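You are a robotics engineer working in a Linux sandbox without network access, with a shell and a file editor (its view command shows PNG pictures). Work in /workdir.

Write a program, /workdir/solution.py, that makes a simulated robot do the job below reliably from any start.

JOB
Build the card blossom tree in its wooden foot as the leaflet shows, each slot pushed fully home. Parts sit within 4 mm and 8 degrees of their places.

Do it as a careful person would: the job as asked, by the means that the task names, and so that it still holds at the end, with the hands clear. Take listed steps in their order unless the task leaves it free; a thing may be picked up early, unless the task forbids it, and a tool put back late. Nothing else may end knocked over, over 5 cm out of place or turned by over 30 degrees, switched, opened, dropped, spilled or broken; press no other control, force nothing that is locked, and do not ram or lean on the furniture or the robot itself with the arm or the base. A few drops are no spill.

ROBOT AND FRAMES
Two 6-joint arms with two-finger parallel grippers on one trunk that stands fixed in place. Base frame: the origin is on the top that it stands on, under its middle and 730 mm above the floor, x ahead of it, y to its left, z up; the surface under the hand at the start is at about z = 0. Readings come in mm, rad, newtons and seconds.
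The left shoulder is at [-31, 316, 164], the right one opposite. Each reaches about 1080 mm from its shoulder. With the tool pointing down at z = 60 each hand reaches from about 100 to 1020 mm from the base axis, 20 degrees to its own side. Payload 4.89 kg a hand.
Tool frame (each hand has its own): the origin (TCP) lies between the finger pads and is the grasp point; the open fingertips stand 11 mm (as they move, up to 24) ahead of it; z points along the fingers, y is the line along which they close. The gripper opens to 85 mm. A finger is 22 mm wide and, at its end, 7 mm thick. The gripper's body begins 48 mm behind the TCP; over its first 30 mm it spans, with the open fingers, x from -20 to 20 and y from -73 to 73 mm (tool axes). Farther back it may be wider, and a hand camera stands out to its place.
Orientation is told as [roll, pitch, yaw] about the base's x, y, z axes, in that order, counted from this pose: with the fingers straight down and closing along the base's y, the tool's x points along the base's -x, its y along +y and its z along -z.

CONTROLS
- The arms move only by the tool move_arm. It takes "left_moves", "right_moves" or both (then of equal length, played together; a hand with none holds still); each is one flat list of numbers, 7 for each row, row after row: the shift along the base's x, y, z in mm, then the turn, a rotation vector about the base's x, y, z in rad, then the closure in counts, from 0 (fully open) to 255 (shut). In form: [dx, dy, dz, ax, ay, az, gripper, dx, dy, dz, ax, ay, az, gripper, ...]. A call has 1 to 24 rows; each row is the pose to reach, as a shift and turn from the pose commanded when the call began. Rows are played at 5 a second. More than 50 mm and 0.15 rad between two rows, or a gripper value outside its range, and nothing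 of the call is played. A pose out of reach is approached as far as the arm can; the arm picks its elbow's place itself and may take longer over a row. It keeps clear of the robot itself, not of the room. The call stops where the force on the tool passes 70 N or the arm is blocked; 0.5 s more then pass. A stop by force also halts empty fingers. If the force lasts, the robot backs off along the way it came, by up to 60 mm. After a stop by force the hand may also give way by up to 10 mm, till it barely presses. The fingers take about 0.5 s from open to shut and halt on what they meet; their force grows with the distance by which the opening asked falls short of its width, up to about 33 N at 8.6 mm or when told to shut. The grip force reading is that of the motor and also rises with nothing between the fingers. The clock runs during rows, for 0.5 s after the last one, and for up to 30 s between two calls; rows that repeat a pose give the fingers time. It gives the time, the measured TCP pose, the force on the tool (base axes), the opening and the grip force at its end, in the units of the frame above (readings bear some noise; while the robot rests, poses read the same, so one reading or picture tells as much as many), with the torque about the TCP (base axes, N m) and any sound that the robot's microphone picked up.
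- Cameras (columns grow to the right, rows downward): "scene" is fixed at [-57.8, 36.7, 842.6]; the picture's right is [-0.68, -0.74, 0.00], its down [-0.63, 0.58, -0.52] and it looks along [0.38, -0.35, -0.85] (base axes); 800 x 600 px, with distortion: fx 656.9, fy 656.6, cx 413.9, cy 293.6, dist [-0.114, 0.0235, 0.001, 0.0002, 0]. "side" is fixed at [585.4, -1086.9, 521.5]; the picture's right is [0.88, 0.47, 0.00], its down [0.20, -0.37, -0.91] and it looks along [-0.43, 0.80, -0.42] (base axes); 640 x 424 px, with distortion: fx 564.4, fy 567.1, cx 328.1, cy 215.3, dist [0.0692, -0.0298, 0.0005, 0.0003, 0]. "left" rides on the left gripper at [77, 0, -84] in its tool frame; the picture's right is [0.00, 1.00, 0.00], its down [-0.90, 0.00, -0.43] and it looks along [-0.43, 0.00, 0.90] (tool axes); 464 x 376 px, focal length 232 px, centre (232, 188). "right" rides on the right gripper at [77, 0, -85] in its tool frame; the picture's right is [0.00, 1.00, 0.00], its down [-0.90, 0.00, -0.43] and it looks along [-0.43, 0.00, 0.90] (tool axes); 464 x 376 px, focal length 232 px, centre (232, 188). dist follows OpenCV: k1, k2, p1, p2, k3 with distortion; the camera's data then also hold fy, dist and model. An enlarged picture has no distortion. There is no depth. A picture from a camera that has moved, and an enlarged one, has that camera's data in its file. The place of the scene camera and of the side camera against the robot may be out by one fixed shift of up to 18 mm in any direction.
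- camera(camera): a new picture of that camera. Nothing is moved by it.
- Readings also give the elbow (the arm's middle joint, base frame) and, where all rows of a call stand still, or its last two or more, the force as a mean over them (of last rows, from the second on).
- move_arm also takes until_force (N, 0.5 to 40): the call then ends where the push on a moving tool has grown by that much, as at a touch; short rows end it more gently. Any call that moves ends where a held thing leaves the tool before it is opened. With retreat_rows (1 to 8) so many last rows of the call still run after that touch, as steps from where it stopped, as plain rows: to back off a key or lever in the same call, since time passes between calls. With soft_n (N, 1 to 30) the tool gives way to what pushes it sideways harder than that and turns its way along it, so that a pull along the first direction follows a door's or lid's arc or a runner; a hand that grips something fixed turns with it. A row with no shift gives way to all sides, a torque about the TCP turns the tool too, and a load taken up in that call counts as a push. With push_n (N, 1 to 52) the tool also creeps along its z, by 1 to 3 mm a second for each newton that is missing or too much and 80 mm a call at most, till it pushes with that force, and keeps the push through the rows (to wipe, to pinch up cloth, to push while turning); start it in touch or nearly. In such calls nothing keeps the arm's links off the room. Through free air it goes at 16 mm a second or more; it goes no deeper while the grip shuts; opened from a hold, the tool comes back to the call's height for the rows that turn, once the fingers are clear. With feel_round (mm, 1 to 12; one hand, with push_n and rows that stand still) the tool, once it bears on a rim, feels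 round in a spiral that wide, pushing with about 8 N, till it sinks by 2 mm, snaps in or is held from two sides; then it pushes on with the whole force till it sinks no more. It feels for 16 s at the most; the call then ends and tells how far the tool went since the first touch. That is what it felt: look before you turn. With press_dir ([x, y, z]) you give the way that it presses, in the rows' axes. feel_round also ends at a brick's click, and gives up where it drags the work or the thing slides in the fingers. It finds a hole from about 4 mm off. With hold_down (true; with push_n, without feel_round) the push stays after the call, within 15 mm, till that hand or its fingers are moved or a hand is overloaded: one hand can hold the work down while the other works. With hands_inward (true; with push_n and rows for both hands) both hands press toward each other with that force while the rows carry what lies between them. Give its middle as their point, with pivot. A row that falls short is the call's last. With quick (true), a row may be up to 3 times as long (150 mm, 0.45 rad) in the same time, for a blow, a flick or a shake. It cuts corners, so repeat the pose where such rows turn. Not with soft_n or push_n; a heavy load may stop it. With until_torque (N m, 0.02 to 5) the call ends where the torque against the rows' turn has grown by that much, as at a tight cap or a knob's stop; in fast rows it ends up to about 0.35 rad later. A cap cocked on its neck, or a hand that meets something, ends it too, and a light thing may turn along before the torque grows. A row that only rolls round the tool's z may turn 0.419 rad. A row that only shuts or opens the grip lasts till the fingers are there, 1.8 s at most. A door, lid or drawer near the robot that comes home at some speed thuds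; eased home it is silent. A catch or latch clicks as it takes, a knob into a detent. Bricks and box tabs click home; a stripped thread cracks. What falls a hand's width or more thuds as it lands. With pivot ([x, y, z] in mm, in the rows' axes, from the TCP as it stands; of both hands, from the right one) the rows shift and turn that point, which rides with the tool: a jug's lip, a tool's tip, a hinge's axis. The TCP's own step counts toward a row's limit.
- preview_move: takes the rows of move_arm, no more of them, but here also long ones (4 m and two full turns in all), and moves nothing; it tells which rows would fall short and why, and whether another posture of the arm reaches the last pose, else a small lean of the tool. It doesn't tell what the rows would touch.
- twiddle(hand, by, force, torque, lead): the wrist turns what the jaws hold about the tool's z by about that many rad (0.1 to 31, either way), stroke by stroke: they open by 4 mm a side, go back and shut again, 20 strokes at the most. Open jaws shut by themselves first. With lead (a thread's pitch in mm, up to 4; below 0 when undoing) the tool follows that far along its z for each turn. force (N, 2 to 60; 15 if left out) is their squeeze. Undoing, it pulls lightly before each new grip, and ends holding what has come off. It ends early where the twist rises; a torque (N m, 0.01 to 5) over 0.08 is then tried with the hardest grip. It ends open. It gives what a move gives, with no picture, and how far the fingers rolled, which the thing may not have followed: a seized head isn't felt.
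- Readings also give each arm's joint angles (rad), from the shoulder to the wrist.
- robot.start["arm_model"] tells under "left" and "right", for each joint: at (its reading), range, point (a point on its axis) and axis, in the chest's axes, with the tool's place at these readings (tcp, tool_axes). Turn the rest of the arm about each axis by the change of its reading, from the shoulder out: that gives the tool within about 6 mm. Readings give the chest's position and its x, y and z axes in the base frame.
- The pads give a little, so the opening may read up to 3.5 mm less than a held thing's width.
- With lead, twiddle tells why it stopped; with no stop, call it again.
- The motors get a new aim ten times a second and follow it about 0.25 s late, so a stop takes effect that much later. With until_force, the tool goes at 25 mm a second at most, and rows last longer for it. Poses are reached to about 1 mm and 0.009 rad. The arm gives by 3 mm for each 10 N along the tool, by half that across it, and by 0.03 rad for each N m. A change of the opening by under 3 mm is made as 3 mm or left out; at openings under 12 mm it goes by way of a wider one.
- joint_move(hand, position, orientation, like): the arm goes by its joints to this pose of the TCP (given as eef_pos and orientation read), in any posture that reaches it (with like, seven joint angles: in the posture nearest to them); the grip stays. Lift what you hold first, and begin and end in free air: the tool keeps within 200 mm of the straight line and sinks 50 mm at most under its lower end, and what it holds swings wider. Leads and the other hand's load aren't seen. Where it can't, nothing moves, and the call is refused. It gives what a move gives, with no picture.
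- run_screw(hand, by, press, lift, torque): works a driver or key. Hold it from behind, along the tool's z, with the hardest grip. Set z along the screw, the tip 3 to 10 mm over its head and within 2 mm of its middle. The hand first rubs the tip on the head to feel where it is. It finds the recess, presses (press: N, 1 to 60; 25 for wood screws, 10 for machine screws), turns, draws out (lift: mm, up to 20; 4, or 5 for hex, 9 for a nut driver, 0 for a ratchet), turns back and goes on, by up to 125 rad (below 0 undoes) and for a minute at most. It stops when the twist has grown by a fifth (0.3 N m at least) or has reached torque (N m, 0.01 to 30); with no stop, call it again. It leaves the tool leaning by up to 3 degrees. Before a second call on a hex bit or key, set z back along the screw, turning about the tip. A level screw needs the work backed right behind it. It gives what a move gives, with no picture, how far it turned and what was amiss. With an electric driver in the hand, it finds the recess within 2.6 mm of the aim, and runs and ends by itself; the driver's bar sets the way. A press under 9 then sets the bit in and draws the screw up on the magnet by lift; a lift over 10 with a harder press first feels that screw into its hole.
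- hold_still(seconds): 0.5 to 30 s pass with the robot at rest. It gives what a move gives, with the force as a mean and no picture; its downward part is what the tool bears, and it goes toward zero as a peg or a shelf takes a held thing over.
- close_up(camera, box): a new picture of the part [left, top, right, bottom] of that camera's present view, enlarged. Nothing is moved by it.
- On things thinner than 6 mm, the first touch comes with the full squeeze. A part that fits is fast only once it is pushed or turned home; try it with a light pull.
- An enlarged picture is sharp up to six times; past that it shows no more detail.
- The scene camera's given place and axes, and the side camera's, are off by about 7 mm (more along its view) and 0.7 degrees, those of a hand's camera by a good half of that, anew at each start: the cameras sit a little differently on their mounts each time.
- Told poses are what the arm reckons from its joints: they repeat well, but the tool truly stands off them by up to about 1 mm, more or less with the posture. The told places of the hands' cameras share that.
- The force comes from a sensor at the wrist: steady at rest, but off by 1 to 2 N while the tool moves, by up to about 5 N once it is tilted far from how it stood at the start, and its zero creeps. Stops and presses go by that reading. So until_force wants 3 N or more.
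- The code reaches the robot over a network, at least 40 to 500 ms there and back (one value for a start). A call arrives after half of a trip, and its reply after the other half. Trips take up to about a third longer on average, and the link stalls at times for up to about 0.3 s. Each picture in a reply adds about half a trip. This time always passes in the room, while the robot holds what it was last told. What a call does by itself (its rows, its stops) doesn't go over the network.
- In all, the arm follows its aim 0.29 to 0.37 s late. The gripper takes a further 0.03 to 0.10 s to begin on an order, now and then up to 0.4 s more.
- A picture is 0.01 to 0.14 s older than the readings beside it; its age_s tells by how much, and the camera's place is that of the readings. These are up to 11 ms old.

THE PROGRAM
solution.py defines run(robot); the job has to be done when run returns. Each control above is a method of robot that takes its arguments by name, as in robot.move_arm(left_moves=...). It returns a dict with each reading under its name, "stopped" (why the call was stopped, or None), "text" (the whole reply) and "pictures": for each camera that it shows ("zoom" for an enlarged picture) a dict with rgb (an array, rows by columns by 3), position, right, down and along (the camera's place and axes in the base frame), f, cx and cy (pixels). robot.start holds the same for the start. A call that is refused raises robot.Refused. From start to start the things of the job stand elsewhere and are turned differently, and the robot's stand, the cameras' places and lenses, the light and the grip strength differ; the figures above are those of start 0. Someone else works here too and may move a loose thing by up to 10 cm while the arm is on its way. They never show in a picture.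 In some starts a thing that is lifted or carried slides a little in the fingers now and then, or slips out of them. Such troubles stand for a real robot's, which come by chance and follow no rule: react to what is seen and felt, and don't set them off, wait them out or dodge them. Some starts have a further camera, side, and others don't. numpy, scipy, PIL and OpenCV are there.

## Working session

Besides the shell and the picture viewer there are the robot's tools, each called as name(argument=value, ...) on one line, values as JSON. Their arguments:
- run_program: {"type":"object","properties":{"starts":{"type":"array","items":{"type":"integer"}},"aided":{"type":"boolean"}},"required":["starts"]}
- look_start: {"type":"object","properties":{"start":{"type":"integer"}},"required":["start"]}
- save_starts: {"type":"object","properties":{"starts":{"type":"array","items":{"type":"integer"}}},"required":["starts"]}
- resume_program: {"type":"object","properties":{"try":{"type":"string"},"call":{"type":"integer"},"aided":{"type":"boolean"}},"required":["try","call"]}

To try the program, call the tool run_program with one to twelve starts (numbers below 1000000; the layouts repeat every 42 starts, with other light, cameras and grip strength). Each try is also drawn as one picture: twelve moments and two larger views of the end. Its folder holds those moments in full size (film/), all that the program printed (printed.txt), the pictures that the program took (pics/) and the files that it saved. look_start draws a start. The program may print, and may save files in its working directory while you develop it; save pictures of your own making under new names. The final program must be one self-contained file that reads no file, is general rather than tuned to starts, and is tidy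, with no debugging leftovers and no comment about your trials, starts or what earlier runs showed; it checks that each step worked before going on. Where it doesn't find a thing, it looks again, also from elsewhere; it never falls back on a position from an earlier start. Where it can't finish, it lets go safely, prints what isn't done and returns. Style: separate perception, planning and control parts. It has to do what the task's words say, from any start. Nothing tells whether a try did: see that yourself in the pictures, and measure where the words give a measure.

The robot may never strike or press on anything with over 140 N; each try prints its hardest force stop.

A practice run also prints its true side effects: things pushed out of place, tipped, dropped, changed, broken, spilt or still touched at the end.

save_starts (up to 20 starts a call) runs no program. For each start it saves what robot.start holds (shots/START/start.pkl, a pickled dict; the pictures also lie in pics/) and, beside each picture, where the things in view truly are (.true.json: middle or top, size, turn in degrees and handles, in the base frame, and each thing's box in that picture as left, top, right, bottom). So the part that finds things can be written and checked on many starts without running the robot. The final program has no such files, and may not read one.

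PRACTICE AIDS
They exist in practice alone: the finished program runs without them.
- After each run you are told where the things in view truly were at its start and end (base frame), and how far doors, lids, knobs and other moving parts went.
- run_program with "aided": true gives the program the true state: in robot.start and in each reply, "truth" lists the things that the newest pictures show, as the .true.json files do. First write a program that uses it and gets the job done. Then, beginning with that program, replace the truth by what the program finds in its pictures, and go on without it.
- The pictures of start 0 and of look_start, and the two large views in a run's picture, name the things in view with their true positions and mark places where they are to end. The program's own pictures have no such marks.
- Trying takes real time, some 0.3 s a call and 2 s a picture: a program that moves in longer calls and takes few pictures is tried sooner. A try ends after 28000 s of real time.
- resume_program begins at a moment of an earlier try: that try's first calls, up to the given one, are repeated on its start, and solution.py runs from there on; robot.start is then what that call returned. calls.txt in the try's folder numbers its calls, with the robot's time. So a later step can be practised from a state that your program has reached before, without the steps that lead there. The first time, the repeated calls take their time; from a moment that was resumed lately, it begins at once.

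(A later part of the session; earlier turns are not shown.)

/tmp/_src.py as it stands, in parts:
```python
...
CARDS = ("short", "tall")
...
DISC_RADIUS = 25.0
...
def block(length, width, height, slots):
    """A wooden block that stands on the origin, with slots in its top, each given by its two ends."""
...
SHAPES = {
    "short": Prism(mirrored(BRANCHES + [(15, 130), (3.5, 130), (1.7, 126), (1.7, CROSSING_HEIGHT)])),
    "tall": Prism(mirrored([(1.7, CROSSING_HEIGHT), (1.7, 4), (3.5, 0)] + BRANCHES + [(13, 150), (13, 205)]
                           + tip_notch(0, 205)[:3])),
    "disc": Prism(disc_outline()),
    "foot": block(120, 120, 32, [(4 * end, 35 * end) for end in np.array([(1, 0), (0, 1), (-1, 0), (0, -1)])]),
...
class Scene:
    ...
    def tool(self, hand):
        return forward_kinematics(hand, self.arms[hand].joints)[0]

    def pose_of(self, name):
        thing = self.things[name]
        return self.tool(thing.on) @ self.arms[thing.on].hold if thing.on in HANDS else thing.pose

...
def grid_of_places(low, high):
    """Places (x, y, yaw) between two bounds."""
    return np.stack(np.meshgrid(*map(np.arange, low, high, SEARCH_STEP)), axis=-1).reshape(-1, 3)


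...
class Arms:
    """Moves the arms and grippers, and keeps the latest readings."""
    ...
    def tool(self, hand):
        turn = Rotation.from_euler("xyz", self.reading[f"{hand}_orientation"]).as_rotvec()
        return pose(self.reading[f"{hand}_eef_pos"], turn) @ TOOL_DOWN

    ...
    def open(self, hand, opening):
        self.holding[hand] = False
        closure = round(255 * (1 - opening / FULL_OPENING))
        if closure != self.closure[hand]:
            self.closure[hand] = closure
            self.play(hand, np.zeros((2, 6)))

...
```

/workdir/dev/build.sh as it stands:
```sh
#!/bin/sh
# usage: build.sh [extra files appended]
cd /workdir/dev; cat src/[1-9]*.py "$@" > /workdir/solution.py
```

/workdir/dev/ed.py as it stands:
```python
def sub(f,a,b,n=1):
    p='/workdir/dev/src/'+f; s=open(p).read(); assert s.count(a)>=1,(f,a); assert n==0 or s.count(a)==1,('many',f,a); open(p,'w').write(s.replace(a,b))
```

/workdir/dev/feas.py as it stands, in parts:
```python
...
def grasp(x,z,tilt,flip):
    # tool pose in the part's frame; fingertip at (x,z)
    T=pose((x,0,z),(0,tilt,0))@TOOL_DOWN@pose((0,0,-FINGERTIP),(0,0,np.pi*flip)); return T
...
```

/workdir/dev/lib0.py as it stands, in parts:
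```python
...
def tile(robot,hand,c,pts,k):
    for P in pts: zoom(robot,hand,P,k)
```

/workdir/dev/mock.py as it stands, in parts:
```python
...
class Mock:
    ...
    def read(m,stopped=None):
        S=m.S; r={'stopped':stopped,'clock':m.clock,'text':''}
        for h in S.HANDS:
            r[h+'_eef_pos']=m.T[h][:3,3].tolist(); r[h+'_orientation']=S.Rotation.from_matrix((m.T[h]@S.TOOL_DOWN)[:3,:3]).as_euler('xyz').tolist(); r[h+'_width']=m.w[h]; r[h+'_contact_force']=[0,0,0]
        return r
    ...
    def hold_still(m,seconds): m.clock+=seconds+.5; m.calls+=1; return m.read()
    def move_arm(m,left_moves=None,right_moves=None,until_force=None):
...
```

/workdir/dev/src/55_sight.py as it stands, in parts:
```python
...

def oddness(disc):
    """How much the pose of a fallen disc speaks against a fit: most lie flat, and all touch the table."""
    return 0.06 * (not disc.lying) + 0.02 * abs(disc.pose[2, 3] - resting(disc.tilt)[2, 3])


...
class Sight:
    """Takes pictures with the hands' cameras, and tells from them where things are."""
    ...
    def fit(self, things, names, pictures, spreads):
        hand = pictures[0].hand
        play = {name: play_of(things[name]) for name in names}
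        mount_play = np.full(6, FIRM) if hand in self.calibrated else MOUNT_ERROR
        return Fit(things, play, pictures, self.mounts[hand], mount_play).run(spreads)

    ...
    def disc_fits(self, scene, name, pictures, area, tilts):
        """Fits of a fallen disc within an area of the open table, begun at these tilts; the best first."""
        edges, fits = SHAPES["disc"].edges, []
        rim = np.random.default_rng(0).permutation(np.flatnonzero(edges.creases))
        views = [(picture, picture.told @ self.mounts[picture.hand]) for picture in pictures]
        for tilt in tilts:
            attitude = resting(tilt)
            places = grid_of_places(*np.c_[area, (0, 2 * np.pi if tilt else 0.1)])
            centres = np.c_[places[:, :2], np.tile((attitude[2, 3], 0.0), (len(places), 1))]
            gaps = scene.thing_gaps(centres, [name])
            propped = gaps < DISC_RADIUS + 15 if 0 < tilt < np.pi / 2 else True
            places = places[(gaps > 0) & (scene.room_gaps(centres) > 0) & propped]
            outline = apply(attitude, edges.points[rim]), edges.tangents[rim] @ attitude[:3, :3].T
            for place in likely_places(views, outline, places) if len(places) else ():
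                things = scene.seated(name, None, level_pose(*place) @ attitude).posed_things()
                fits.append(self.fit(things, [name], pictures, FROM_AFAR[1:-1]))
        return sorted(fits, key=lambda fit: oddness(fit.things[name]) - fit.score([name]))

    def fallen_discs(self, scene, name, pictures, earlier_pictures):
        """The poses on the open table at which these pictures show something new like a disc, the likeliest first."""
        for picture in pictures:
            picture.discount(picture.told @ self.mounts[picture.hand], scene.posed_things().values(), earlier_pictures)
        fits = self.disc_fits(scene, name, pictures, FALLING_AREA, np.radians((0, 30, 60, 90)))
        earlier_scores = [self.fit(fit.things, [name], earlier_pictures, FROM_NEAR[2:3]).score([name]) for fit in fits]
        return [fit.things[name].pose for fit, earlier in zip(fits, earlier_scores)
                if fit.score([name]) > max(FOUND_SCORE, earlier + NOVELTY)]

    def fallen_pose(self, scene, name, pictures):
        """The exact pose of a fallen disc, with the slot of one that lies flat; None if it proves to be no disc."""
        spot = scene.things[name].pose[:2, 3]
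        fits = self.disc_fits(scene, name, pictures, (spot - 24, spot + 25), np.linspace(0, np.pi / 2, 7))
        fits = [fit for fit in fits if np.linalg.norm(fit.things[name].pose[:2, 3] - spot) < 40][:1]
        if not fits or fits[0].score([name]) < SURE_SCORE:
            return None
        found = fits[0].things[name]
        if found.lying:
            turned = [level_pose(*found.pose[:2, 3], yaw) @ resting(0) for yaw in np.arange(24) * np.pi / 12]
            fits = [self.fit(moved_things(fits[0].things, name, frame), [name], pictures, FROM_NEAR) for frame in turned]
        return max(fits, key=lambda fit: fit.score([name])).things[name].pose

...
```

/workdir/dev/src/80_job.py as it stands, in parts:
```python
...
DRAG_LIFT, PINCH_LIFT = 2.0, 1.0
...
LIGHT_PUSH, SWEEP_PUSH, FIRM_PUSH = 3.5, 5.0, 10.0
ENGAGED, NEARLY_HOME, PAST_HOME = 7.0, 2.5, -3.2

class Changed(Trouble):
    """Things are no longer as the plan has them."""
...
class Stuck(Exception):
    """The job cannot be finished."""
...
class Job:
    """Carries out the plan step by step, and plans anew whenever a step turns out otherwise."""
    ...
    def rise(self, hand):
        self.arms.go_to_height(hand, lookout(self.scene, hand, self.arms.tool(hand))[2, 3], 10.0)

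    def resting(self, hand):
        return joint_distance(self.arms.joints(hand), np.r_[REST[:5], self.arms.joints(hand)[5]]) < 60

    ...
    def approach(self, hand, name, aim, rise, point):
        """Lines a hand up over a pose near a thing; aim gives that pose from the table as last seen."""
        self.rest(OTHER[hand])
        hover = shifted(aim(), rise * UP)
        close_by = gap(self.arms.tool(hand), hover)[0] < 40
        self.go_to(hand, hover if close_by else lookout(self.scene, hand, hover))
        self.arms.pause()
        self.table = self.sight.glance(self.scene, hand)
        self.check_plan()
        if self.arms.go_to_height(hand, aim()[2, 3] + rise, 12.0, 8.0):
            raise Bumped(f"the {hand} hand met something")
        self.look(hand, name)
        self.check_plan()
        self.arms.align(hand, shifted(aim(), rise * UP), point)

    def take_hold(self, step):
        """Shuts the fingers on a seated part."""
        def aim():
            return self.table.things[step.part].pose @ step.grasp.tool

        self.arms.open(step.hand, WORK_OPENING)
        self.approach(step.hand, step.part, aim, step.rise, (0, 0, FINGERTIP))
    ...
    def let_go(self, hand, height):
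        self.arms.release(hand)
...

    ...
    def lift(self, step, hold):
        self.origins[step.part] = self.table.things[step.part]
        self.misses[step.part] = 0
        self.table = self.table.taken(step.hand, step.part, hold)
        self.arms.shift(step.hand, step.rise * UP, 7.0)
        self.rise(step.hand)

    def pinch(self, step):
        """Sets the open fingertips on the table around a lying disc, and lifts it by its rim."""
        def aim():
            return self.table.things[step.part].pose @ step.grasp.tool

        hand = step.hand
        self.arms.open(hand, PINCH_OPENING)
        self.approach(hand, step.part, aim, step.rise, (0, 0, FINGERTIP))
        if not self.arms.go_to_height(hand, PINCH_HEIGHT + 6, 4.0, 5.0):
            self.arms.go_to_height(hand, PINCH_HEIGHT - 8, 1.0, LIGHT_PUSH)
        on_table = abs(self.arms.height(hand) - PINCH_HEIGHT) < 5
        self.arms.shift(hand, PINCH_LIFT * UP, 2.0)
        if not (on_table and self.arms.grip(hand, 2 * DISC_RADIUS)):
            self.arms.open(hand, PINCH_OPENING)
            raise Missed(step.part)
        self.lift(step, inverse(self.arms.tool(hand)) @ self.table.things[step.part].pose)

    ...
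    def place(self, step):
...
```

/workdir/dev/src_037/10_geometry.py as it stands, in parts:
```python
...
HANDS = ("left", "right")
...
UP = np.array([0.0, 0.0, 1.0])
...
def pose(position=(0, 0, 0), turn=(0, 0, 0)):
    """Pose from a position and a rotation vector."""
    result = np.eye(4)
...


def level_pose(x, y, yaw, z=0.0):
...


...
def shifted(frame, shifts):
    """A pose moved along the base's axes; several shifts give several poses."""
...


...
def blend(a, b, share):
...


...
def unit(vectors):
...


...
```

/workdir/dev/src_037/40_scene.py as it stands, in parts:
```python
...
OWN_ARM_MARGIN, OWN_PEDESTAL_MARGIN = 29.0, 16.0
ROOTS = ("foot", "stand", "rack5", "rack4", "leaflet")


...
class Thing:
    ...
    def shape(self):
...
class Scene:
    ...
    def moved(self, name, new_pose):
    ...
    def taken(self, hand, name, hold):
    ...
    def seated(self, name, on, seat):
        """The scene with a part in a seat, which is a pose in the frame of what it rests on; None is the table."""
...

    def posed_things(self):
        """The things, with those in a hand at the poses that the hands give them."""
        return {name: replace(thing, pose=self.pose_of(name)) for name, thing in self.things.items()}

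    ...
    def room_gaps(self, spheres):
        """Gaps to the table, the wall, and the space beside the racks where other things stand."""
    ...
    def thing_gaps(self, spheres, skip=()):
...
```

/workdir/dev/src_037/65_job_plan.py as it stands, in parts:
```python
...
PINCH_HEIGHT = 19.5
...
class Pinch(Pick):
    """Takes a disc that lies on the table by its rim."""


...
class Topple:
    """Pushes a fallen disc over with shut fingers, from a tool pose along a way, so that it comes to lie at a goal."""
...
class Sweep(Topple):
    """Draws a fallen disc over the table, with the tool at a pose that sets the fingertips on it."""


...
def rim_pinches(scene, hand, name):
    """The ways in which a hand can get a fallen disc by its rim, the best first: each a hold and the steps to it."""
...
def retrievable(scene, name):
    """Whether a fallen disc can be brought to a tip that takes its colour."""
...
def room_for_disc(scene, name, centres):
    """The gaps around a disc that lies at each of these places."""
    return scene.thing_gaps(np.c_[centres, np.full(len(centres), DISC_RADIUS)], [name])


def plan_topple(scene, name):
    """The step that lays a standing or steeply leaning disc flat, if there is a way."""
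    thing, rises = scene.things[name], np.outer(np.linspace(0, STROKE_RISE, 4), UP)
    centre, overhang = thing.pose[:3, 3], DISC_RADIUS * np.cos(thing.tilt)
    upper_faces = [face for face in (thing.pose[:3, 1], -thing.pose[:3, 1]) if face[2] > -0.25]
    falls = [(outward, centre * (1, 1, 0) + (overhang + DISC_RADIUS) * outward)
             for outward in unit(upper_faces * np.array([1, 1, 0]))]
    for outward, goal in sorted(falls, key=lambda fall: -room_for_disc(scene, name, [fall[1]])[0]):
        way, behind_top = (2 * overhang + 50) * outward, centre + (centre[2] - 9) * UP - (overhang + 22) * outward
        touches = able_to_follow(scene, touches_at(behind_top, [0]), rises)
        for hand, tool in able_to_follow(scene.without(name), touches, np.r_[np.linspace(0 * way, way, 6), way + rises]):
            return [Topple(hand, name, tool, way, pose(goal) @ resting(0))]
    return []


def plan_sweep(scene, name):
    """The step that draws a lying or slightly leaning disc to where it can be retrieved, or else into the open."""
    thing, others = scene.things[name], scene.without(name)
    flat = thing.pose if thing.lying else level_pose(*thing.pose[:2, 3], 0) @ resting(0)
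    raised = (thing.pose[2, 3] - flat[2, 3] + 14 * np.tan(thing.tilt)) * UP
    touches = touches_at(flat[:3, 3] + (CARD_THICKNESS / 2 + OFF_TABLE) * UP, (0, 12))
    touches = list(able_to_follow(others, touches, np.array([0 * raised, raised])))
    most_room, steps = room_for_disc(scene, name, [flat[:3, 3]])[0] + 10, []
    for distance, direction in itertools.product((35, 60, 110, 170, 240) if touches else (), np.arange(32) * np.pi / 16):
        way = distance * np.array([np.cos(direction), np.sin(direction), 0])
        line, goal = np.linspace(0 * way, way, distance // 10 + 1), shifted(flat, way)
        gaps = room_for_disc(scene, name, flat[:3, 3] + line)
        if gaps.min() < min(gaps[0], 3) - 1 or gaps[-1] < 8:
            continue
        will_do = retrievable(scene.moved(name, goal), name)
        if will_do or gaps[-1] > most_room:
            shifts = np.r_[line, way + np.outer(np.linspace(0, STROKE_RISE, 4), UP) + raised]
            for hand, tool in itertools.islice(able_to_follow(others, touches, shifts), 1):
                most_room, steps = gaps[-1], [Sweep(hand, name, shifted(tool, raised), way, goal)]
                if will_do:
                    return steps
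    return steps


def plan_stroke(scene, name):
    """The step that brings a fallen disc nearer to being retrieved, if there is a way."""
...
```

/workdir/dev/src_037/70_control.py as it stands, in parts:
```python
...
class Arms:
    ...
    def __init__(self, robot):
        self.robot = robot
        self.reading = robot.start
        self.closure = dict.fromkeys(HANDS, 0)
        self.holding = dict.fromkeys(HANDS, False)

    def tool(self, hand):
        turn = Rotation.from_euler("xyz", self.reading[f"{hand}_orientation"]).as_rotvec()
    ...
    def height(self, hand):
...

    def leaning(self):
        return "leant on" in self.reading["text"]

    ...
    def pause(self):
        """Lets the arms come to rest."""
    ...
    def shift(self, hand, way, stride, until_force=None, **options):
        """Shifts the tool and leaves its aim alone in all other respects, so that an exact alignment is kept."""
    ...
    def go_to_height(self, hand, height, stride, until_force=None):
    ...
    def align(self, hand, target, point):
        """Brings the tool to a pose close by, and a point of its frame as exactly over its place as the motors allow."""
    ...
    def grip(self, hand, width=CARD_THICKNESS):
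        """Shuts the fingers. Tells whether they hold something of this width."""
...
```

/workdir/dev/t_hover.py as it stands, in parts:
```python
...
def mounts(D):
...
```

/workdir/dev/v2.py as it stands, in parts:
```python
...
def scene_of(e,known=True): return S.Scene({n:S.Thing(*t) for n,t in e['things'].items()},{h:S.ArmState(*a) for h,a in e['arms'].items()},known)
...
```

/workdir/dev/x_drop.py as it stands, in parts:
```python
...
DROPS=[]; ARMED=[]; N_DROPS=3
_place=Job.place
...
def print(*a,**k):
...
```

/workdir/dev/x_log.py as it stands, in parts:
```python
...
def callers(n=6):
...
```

```bash
cd /workdir/dev; python - <<'E'
from ed import sub
sub('40_scene.py','''ROOTS = ("foot", "stand", "rack5", "rack4", "leaflet")
''','''BLOCKS = ("foot", "stand", "rack5", "rack4")
ROOTS = BLOCKS + ("leaflet",)
''')
sub('40_scene.py','''    def posed_things(self):
''','''    def loosened(self, name):
        """The pose of a part with most of its lean taken out, at which it comes out of its slot without jamming."""
        thing = self.things[name]
        return blend(self.things[thing.on].pose @ thing.seat, thing.pose, 0.35)

    def floor(self, places):
        """The height of the table, or of a block's top, beneath each of these places."""
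        heights = np.zeros(np.shape(places)[:-1])
        for thing in map(self.things.get, BLOCKS):
            local = (np.asarray(places)[..., :2] - thing.pose[:2, 3]) @ thing.pose[:2, :2]
            heights += 2 * thing.shape.half[2] * (np.abs(local) < thing.shape.half[:2]).all(-1)
        return heights

    def laid_flat(self, place, yaw=0.0):
        """The pose of a disc that lies at a place."""
        return level_pose(*place[:2], yaw, self.floor(place)) @ resting(0)

    def posed_things(self):
''')
# perception
sub('55_sight.py','''def oddness(disc):
    """How much the pose of a fallen disc speaks against a fit: most lie flat, and all touch the table."""
    return 0.06 * (not disc.lying) + 0.02 * abs(disc.pose[2, 3] - resting(disc.tilt)[2, 3])
''','''def oddness(scene, disc):
    """How much the pose of a fallen disc speaks against a fit: most lie flat, and all touch what is beneath them."""
    hovering = disc.pose[2, 3] - resting(disc.tilt)[2, 3] - scene.floor(disc.pose[:3, 3])
    return 0.06 * (not disc.lying) + 0.02 * abs(hovering)


def resting_places(scene, name, area, floor, tilt):
    """The places (x, y, yaw) within an area at which a disc can rest at this tilt, on a top of this height."""
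    places = grid_of_places(*np.c_[area, (0, 2 * np.pi if tilt else 0.1)])
    centres = np.c_[places[:, :2], np.tile((floor + resting(tilt)[2, 3], 0.0), (len(places), 1))]
    gaps = scene.thing_gaps(centres, [name, *BLOCKS] if floor else [name])
    steady = tilt == 0 or (gaps < DISC_RADIUS + 15 if tilt < np.pi / 2 else not floor)
    return places[(gaps > 0) & (scene.room_gaps(centres) > 0) & (scene.floor(places) == floor) & steady]
''')
sub('55_sight.py','''        """Fits of a fallen disc within an area of the open table, begun at these tilts; the best first."""
''','''        """Fits of a fallen disc on the table or a block within an area, begun at these tilts; the best first."""
''')
sub('55_sight.py','''        for tilt in tilts:
            attitude = resting(tilt)
            places = grid_of_places(*np.c_[area, (0, 2 * np.pi if tilt else 0.1)])
            centres = np.c_[places[:, :2], np.tile((attitude[2, 3], 0.0), (len(places), 1))]
            gaps = scene.thing_gaps(centres, [name])
            propped = gaps < DISC_RADIUS + 15 if 0 < tilt < np.pi / 2 else True
            places = places[(gaps > 0) & (scene.room_gaps(centres) > 0) & propped]
''','''        for floor, tilt in itertools.product({0.0} | {2 * SHAPES[block].half[2] for block in BLOCKS}, tilts):
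            attitude, places = shifted(resting(tilt), floor * UP), resting_places(scene, name, area, floor, tilt)
''')
sub('55_sight.py','oddness(fit.things[name]) -','oddness(scene, fit.things[name]) -')
sub('55_sight.py','''        """The poses on the open table at which these pictures''','''        """The poses at which these pictures''')
sub('55_sight.py','''            turned = [level_pose(*found.pose[:2, 3], yaw) @ resting(0) for yaw in np.arange(24) * np.pi / 12]
''','''            turned = [scene.laid_flat(found.pose[:3, 3], yaw) for yaw in np.arange(24) * np.pi / 12]
''')
# planning
sub('65_job_plan.py','''    """The gaps around a disc that lies at each of these places."""
    return scene.thing_gaps(np.c_[centres, np.full(len(centres), DISC_RADIUS)], [name])
''','''    """The gaps around a disc that is drawn through these places; no block bars one that starts on top of a block."""
    skip = [name, *BLOCKS] if scene.floor(centres[0]) else [name]
    return scene.thing_gaps(np.c_[centres, np.full(len(centres), DISC_RADIUS)], skip)
''')
sub('65_job_plan.py','''    falls = [(outward, centre * (1, 1, 0) + (overhang + DISC_RADIUS) * outward)
             for outward in unit(upper_faces * np.array([1, 1, 0]))]
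    for outward, goal in sorted(falls, key=lambda fall: -room_for_disc(scene, name, [fall[1]])[0]):
        way, behind_top = (2 * overhang + 50) * outward, centre + (centre[2] - 9) * UP - (overhang + 22) * outward
''','''    falls = [(outward, scene.laid_flat(centre + (overhang + DISC_RADIUS) * outward))
             for outward in unit(upper_faces * np.array([1, 1, 0]))]
    for outward, goal in sorted(falls, key=lambda fall: -room_for_disc(scene, name, [fall[1][:3, 3]])[0]):
        way = (2 * overhang + 50) * outward
        behind_top = centre + (resting(thing.tilt)[2, 3] - 9) * UP - (overhang + 22) * outward
''')
sub('65_job_plan.py','Topple(hand, name, tool, way, pose(goal) @ resting(0))','Topple(hand, name, tool, way, goal)')
sub('65_job_plan.py','''    flat = thing.pose if thing.lying else level_pose(*thing.pose[:2, 3], 0) @ resting(0)
''','''    flat = thing.pose if thing.lying else scene.laid_flat(thing.pose[:3, 3])
''')
sub('65_job_plan.py','''        line, goal = np.linspace(0 * way, way, distance // 10 + 1), shifted(flat, way)
        gaps = room_for_disc(scene, name, flat[:3, 3] + line)
        if gaps.min() < min(gaps[0], 3) - 1 or gaps[-1] < 8:
            continue
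        will_do = retrievable(scene.moved(name, goal), name)
        if will_do or gaps[-1] > most_room:
''','''        line = np.linspace(0 * way, way, distance // 10 + 1)
        gaps, floors = room_for_disc(scene, name, flat[:3, 3] + line), scene.floor(flat[:3, 3] + line)
        goal = shifted(flat, way + (floors[-1] - floors[0]) * UP)
        room = room_for_disc(scene, name, [goal[:3, 3]])[0]
        if gaps.min() < min(gaps[0], 3) - 1 or room < 8 or np.diff(floors).max() > 0:
            continue
        will_do = retrievable(scene.moved(name, goal), name)
        if will_do or room > most_room:
''')
sub('65_job_plan.py','most_room, steps = gaps[-1], [Sweep','most_room, steps = room, [Sweep')
sub('65_job_plan.py','"""Takes a disc that lies on the table by its rim."""','"""Takes a lying disc by its rim."""')
sub('65_job_plan.py','"""Draws a fallen disc over the table, with the tool at a pose that sets the fingertips on it."""','"""Draws a fallen disc along, with the tool at a pose that sets the fingertips on it."""')
# control
sub('70_control.py','''        self.holding = dict.fromkeys(HANDS, False)
''','''        self.holding = dict.fromkeys(HANDS, False)
        self.idle_force = dict.fromkeys(HANDS, 0.0)
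''')
sub('70_control.py','''    def leaning(self):
''','''    def tare(self, hand):
        self.idle_force[hand] = self.reading[f"{hand}_contact_force"][2]

    def load(self, hand):
        """The weight that a hand has taken up since it was tared."""
        return self.idle_force[hand] - self.reading[f"{hand}_contact_force"][2]

    def leaning(self):
''')
sub('80_job.py','''ENGAGED, NEARLY_HOME''','''BLOCK_WEIGHT = 2.3
ENGAGED, NEARLY_HOME''')
sub('80_job.py','''        self.arms.align(hand, shifted(aim(), rise * UP), point)

    def take_hold(self, step):
        """Shuts the fingers on a seated part."""
        def aim():
            return self.table.things[step.part].pose @ step.grasp.tool
''','''        self.arms.align(hand, shifted(aim(), rise * UP), point)
        self.arms.tare(hand)

    def take_hold(self, step):
        """Shuts the fingers on a seated part."""
        def aim():
            return self.table.loosened(step.part) @ step.grasp.tool
''')
sub('80_job.py','''        self.origins[step.part] = self.table.things[step.part]
        self.misses[step.part] = 0
        self.table = self.table.taken(step.hand, step.part, hold)
        self.arms.shift(step.hand, step.rise * UP, 7.0)
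        self.rise(step.hand)
''','''        """Lifts a gripped part. If its block comes along, both are set down again."""
        hand, origin = step.hand, self.table.things[step.part]
        self.origins[step.part], self.misses[step.part] = origin, 0
        self.table = self.table.taken(hand, step.part, hold)
        self.arms.shift(hand, step.rise * UP, 7.0)
        if self.arms.load(hand) > BLOCK_WEIGHT / 2:
            self.arms.pause()
        if self.arms.load(hand) > BLOCK_WEIGHT:
            hover = self.arms.height(hand)
            self.arms.shift(hand, -step.rise * UP, 3.0, FIRM_PUSH)
            self.table = self.table.seated(step.part, origin.on, origin.seat)
            self.let_go(hand, hover)
            raise Changed(f"{step.part} is jammed in its slot")
        self.rise(hand)
''')
sub('80_job.py','''        """Sets the open fingertips on the table around a lying disc, and lifts it by its rim."""
''','''        """Sets the open fingertips down around a lying disc, and lifts it by its rim."""
''')
sub('80_job.py','''        if not self.arms.go_to_height(hand, PINCH_HEIGHT + 6, 4.0, 5.0):
            self.arms.go_to_height(hand, PINCH_HEIGHT - 8, 1.0, LIGHT_PUSH)
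        on_table = abs(self.arms.height(hand) - PINCH_HEIGHT) < 5
        self.arms.shift(hand, PINCH_LIFT * UP, 2.0)
        if not (on_table and self.arms.grip(hand, 2 * DISC_RADIUS)):
''','''        if not self.arms.go_to_height(hand, aim()[2, 3] + 6, 4.0, 5.0):
            self.arms.go_to_height(hand, aim()[2, 3] - 8, 1.0, LIGHT_PUSH)
        set_down = abs(self.arms.height(hand) - aim()[2, 3]) < 5
        self.arms.shift(hand, PINCH_LIFT * UP, 2.0)
        if not (set_down and self.arms.grip(hand, 2 * DISC_RADIUS)):
''')
sub('80_job.py','''        self.arms.go_to_height(hand, PINCH_HEIGHT - 8, 1.0, LIGHT_PUSH)
        self.arms.shift(hand, step.way''','''        floor = self.table.floor(self.table.things[step.part].pose[:3, 3])
        self.arms.go_to_height(hand, floor + PINCH_HEIGHT - 8, 1.0, LIGHT_PUSH)
        self.arms.shift(hand, step.way''')
E
cat x_drop.py; grep -n "def level_pose" -A4 src/10_geometry.py; grep -n "def blend" -A6 src/10_geometry.py
export OMP_NUM_THREADS=1 OPENBLAS_NUM_THREADS=1; ./py <<'E'
import time
run='038_start87'; L=log(run); name='disc 2 of rack5'
first=[e for e in L if 'overviews' in e['by'] and e['n']<40]
E=[e for e in L if 402<e['n']<425]
sight=S.Sight(None); sight.mounts['left']=E[0]['mount']; sight.calibrated={'left','right'}
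P=lambda es:[pic(run,e) for e in es]
scene=scene_of(E[-1])
t=time.time(); spots=sight.fallen_discs(scene,name,P(E[1::2])+P(E[::2]),P(first[::2])+P(first[1::2])); print(time.time()-t)
for s in spots: print(s[:3,3],np.degrees(np.arccos(abs(s[2,1]))).round())
e=[e for e in L if e['n']==394]; sc=scene.seated(name,None,spots[0])
t=time.time(); f=sight.fallen_pose(sc,name,P(e)+P(E[1:2])); print(f,time.time()-t)
sc=scene.seated(name,None,f)
t=time.time(); print(S.retrievable(sc,name),[len(S.rim_pinches(sc,h,name)) for h in S.HANDS],time.time()-t)
t=time.time(); print([(type(s).__name__,s.hand,s.way,s.goal[:3,3]) for s in S.plan_stroke(sc,name)],time.time()-t)
E
```

```text
# ---------------- development: let discs fall on purpose ----------------
DROPS=[]; ARMED=[]; N_DROPS=3
_place=Job.place
def x_place(self,step):
    if step.part not in CARDS and step.part not in DROPS and len(DROPS)<N_DROPS: DROPS.append(step.part); ARMED.append(step.hand)
    _place(self,step)
    if len(DROPS)>=N_DROPS and all(p not in self.table.things or self.table.things[p].on in CARDS for p in DROPS): raise Stuck('enough')
Job.place=x_place
_send=Arms.send
def x_send(self,control,hand,rows,**o):
    if ARMED and ARMED[0]==hand and 'follow' in callers() and 'travel' in callers() and len(rows)>=7:
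        ARMED.clear(); k=np.random.default_rng(int(abs(self.height(hand)*10))).integers(1,len(rows)-4); c=np.full(len(rows),255); c[k:k+3]=190
        print('  drop at',(self.tool(hand)[:3,3]+rows[k+2][:3]).round(),'call',self.robot.n)
        control(**{f'{hand}_moves':np.c_[rows,c].ravel().tolist()}); return self.robot.hold_still(seconds=1.)
    return _send(self,control,hand,rows,**o)
Arms.send=x_send
_grip=Arms.grip
def x_grip(self,hand,width=CARD_THICKNESS):
    r=_grip(self,hand,width)
    if width>10: print('  pinch',round(self.width(hand),1))
    return r
Arms.grip=x_grip
_ly=Sight.fallen_pose
def x_ly(self,scene,name,pictures):
    r=_ly(self,scene,name,pictures)
    if r is None: NONE.append(1)
    else: print('  fallen',len(NONE),scene.things[name].pose[:3,3].round(),r[:3,3].round(),round(np.degrees(np.arccos(min(1,abs(r[2,1])))))); NONE.clear()
    return r
NONE=[]
Sight.fallen_pose=x_ly
_sweep=Job.sweep
def x_sweep(self,step): print('  sweep',step.hand[0],step.way.round(),'lean',round(np.degrees(np.arccos(-step.tool[2,2]))),'call',self.arms.robot.n); _sweep(self,step)
Job.sweep=x_sweep
_topple=Job.topple
def x_topple(self,step): print('  topple',step.hand[0],step.way.round(),'call',self.arms.robot.n); _topple(self,step)
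Job.topple=x_topple
MOST_MISSES=4
Job.shortcomings=lambda self:[f'{p} {self.table.things[p].on if p in self.table.things else None}' for p in DROPS]
_print=print
def print(*a,**k):
    if not any(w in str(a[0]) for w in ('slipped','at call')): _print(*a,**k)
40:def level_pose(x, y, yaw, z=0.0):
41-    return pose((x, y, z), (0, 0, yaw))
42-
43-
44-def inverse(frame):
76:def blend(a, b, share):
77-    result = pose(a[:3, 3] + share * (b[:3, 3] - a[:3, 3]), share * turn_between(a, b))
78-    result[:3, :3] = result[:3, :3] @ a[:3, :3]
79-    return result
80-
81-
82-def wrap(angle, period=2 * np.pi):
49.01360273361206
[ 206.36 -129.38   25.5 ] 0.0
[[   1.      0.     -0.08  206.58]
 [  -0.08    0.     -1.   -129.41]
 [  -0.      1.      0.     25.5 ]
 [   0.      0.      0.      1.  ]] 4.580453634262085
True [17, 18] 0.4127542972564697
[('Sweep', 'left', array([35.,  0.,  0.]), array([ 241.58, -129.41,   25.5 ]))] 1.5635566711425781
```

```bash
cd /workdir/dev; python - <<'E'
s=open('x_drop.py').read()
a=s.index('_place=Job.place'); b=s.index('_grip=Arms.grip')
new='''_place=Job.place
def x_place(self,step):
    _place(self,step)
    if len(DROPS)>=N_DROPS and all(p not in self.table.things or self.table.things[p].on in CARDS for p in DROPS): raise Stuck('enough')
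Job.place=x_place
_rise=Job.rise
def x_rise(self,hand):
    part=self.table.arms[hand].part
    if 'lift' in callers() and part not in CARDS and part not in DROPS and len(DROPS)<N_DROPS:
        DROPS.append(part); rng=np.random.default_rng(int(abs(self.arms.tool(hand)[0,3]*10)))
        way=self.arms.tool(hand)[:3,1]*rng.choice([-1,1])*rng.uniform(2.5,5)+rng.uniform(0,70)*UP
        self.arms.shift(hand,way,10.)
        rows=np.outer(np.arange(1,6)*8.,[0,0,1,0,0,0]); print('  drop',part,self.scene.pose_of(part)[:3,3].round(),'call',self.arms.robot.n)
        self.arms.robot.move_arm(**{f'{hand}_moves':np.c_[rows,[200,200,200,255,255]].ravel().tolist()}); self.arms.robot.hold_still(seconds=1.); self.arms.pause()
    _rise(self,hand)
Job.rise=x_rise
'''
open('x_drop2.py','w').write((s[:a]+new+s[b:]).replace('MOST_MISSES=4','MOST_MISSES=3'))
E
export OMP_NUM_THREADS=1 OPENBLAS_NUM_THREADS=1; ./build.sh; (timeout 500 python mock.py 3 2>&1 | tail -3 & timeout 500 python mock_drop.py 5 2>&1 | tail -5; wait); ./build.sh x_log.py x_drop2.py
```

```text
3  calls 383 clock 649 real 10 [22. 18. 49.] l14 r6 i4 
5 0 calls 387 real 17 [22. 19. 47.] ['The tree is built.']
```

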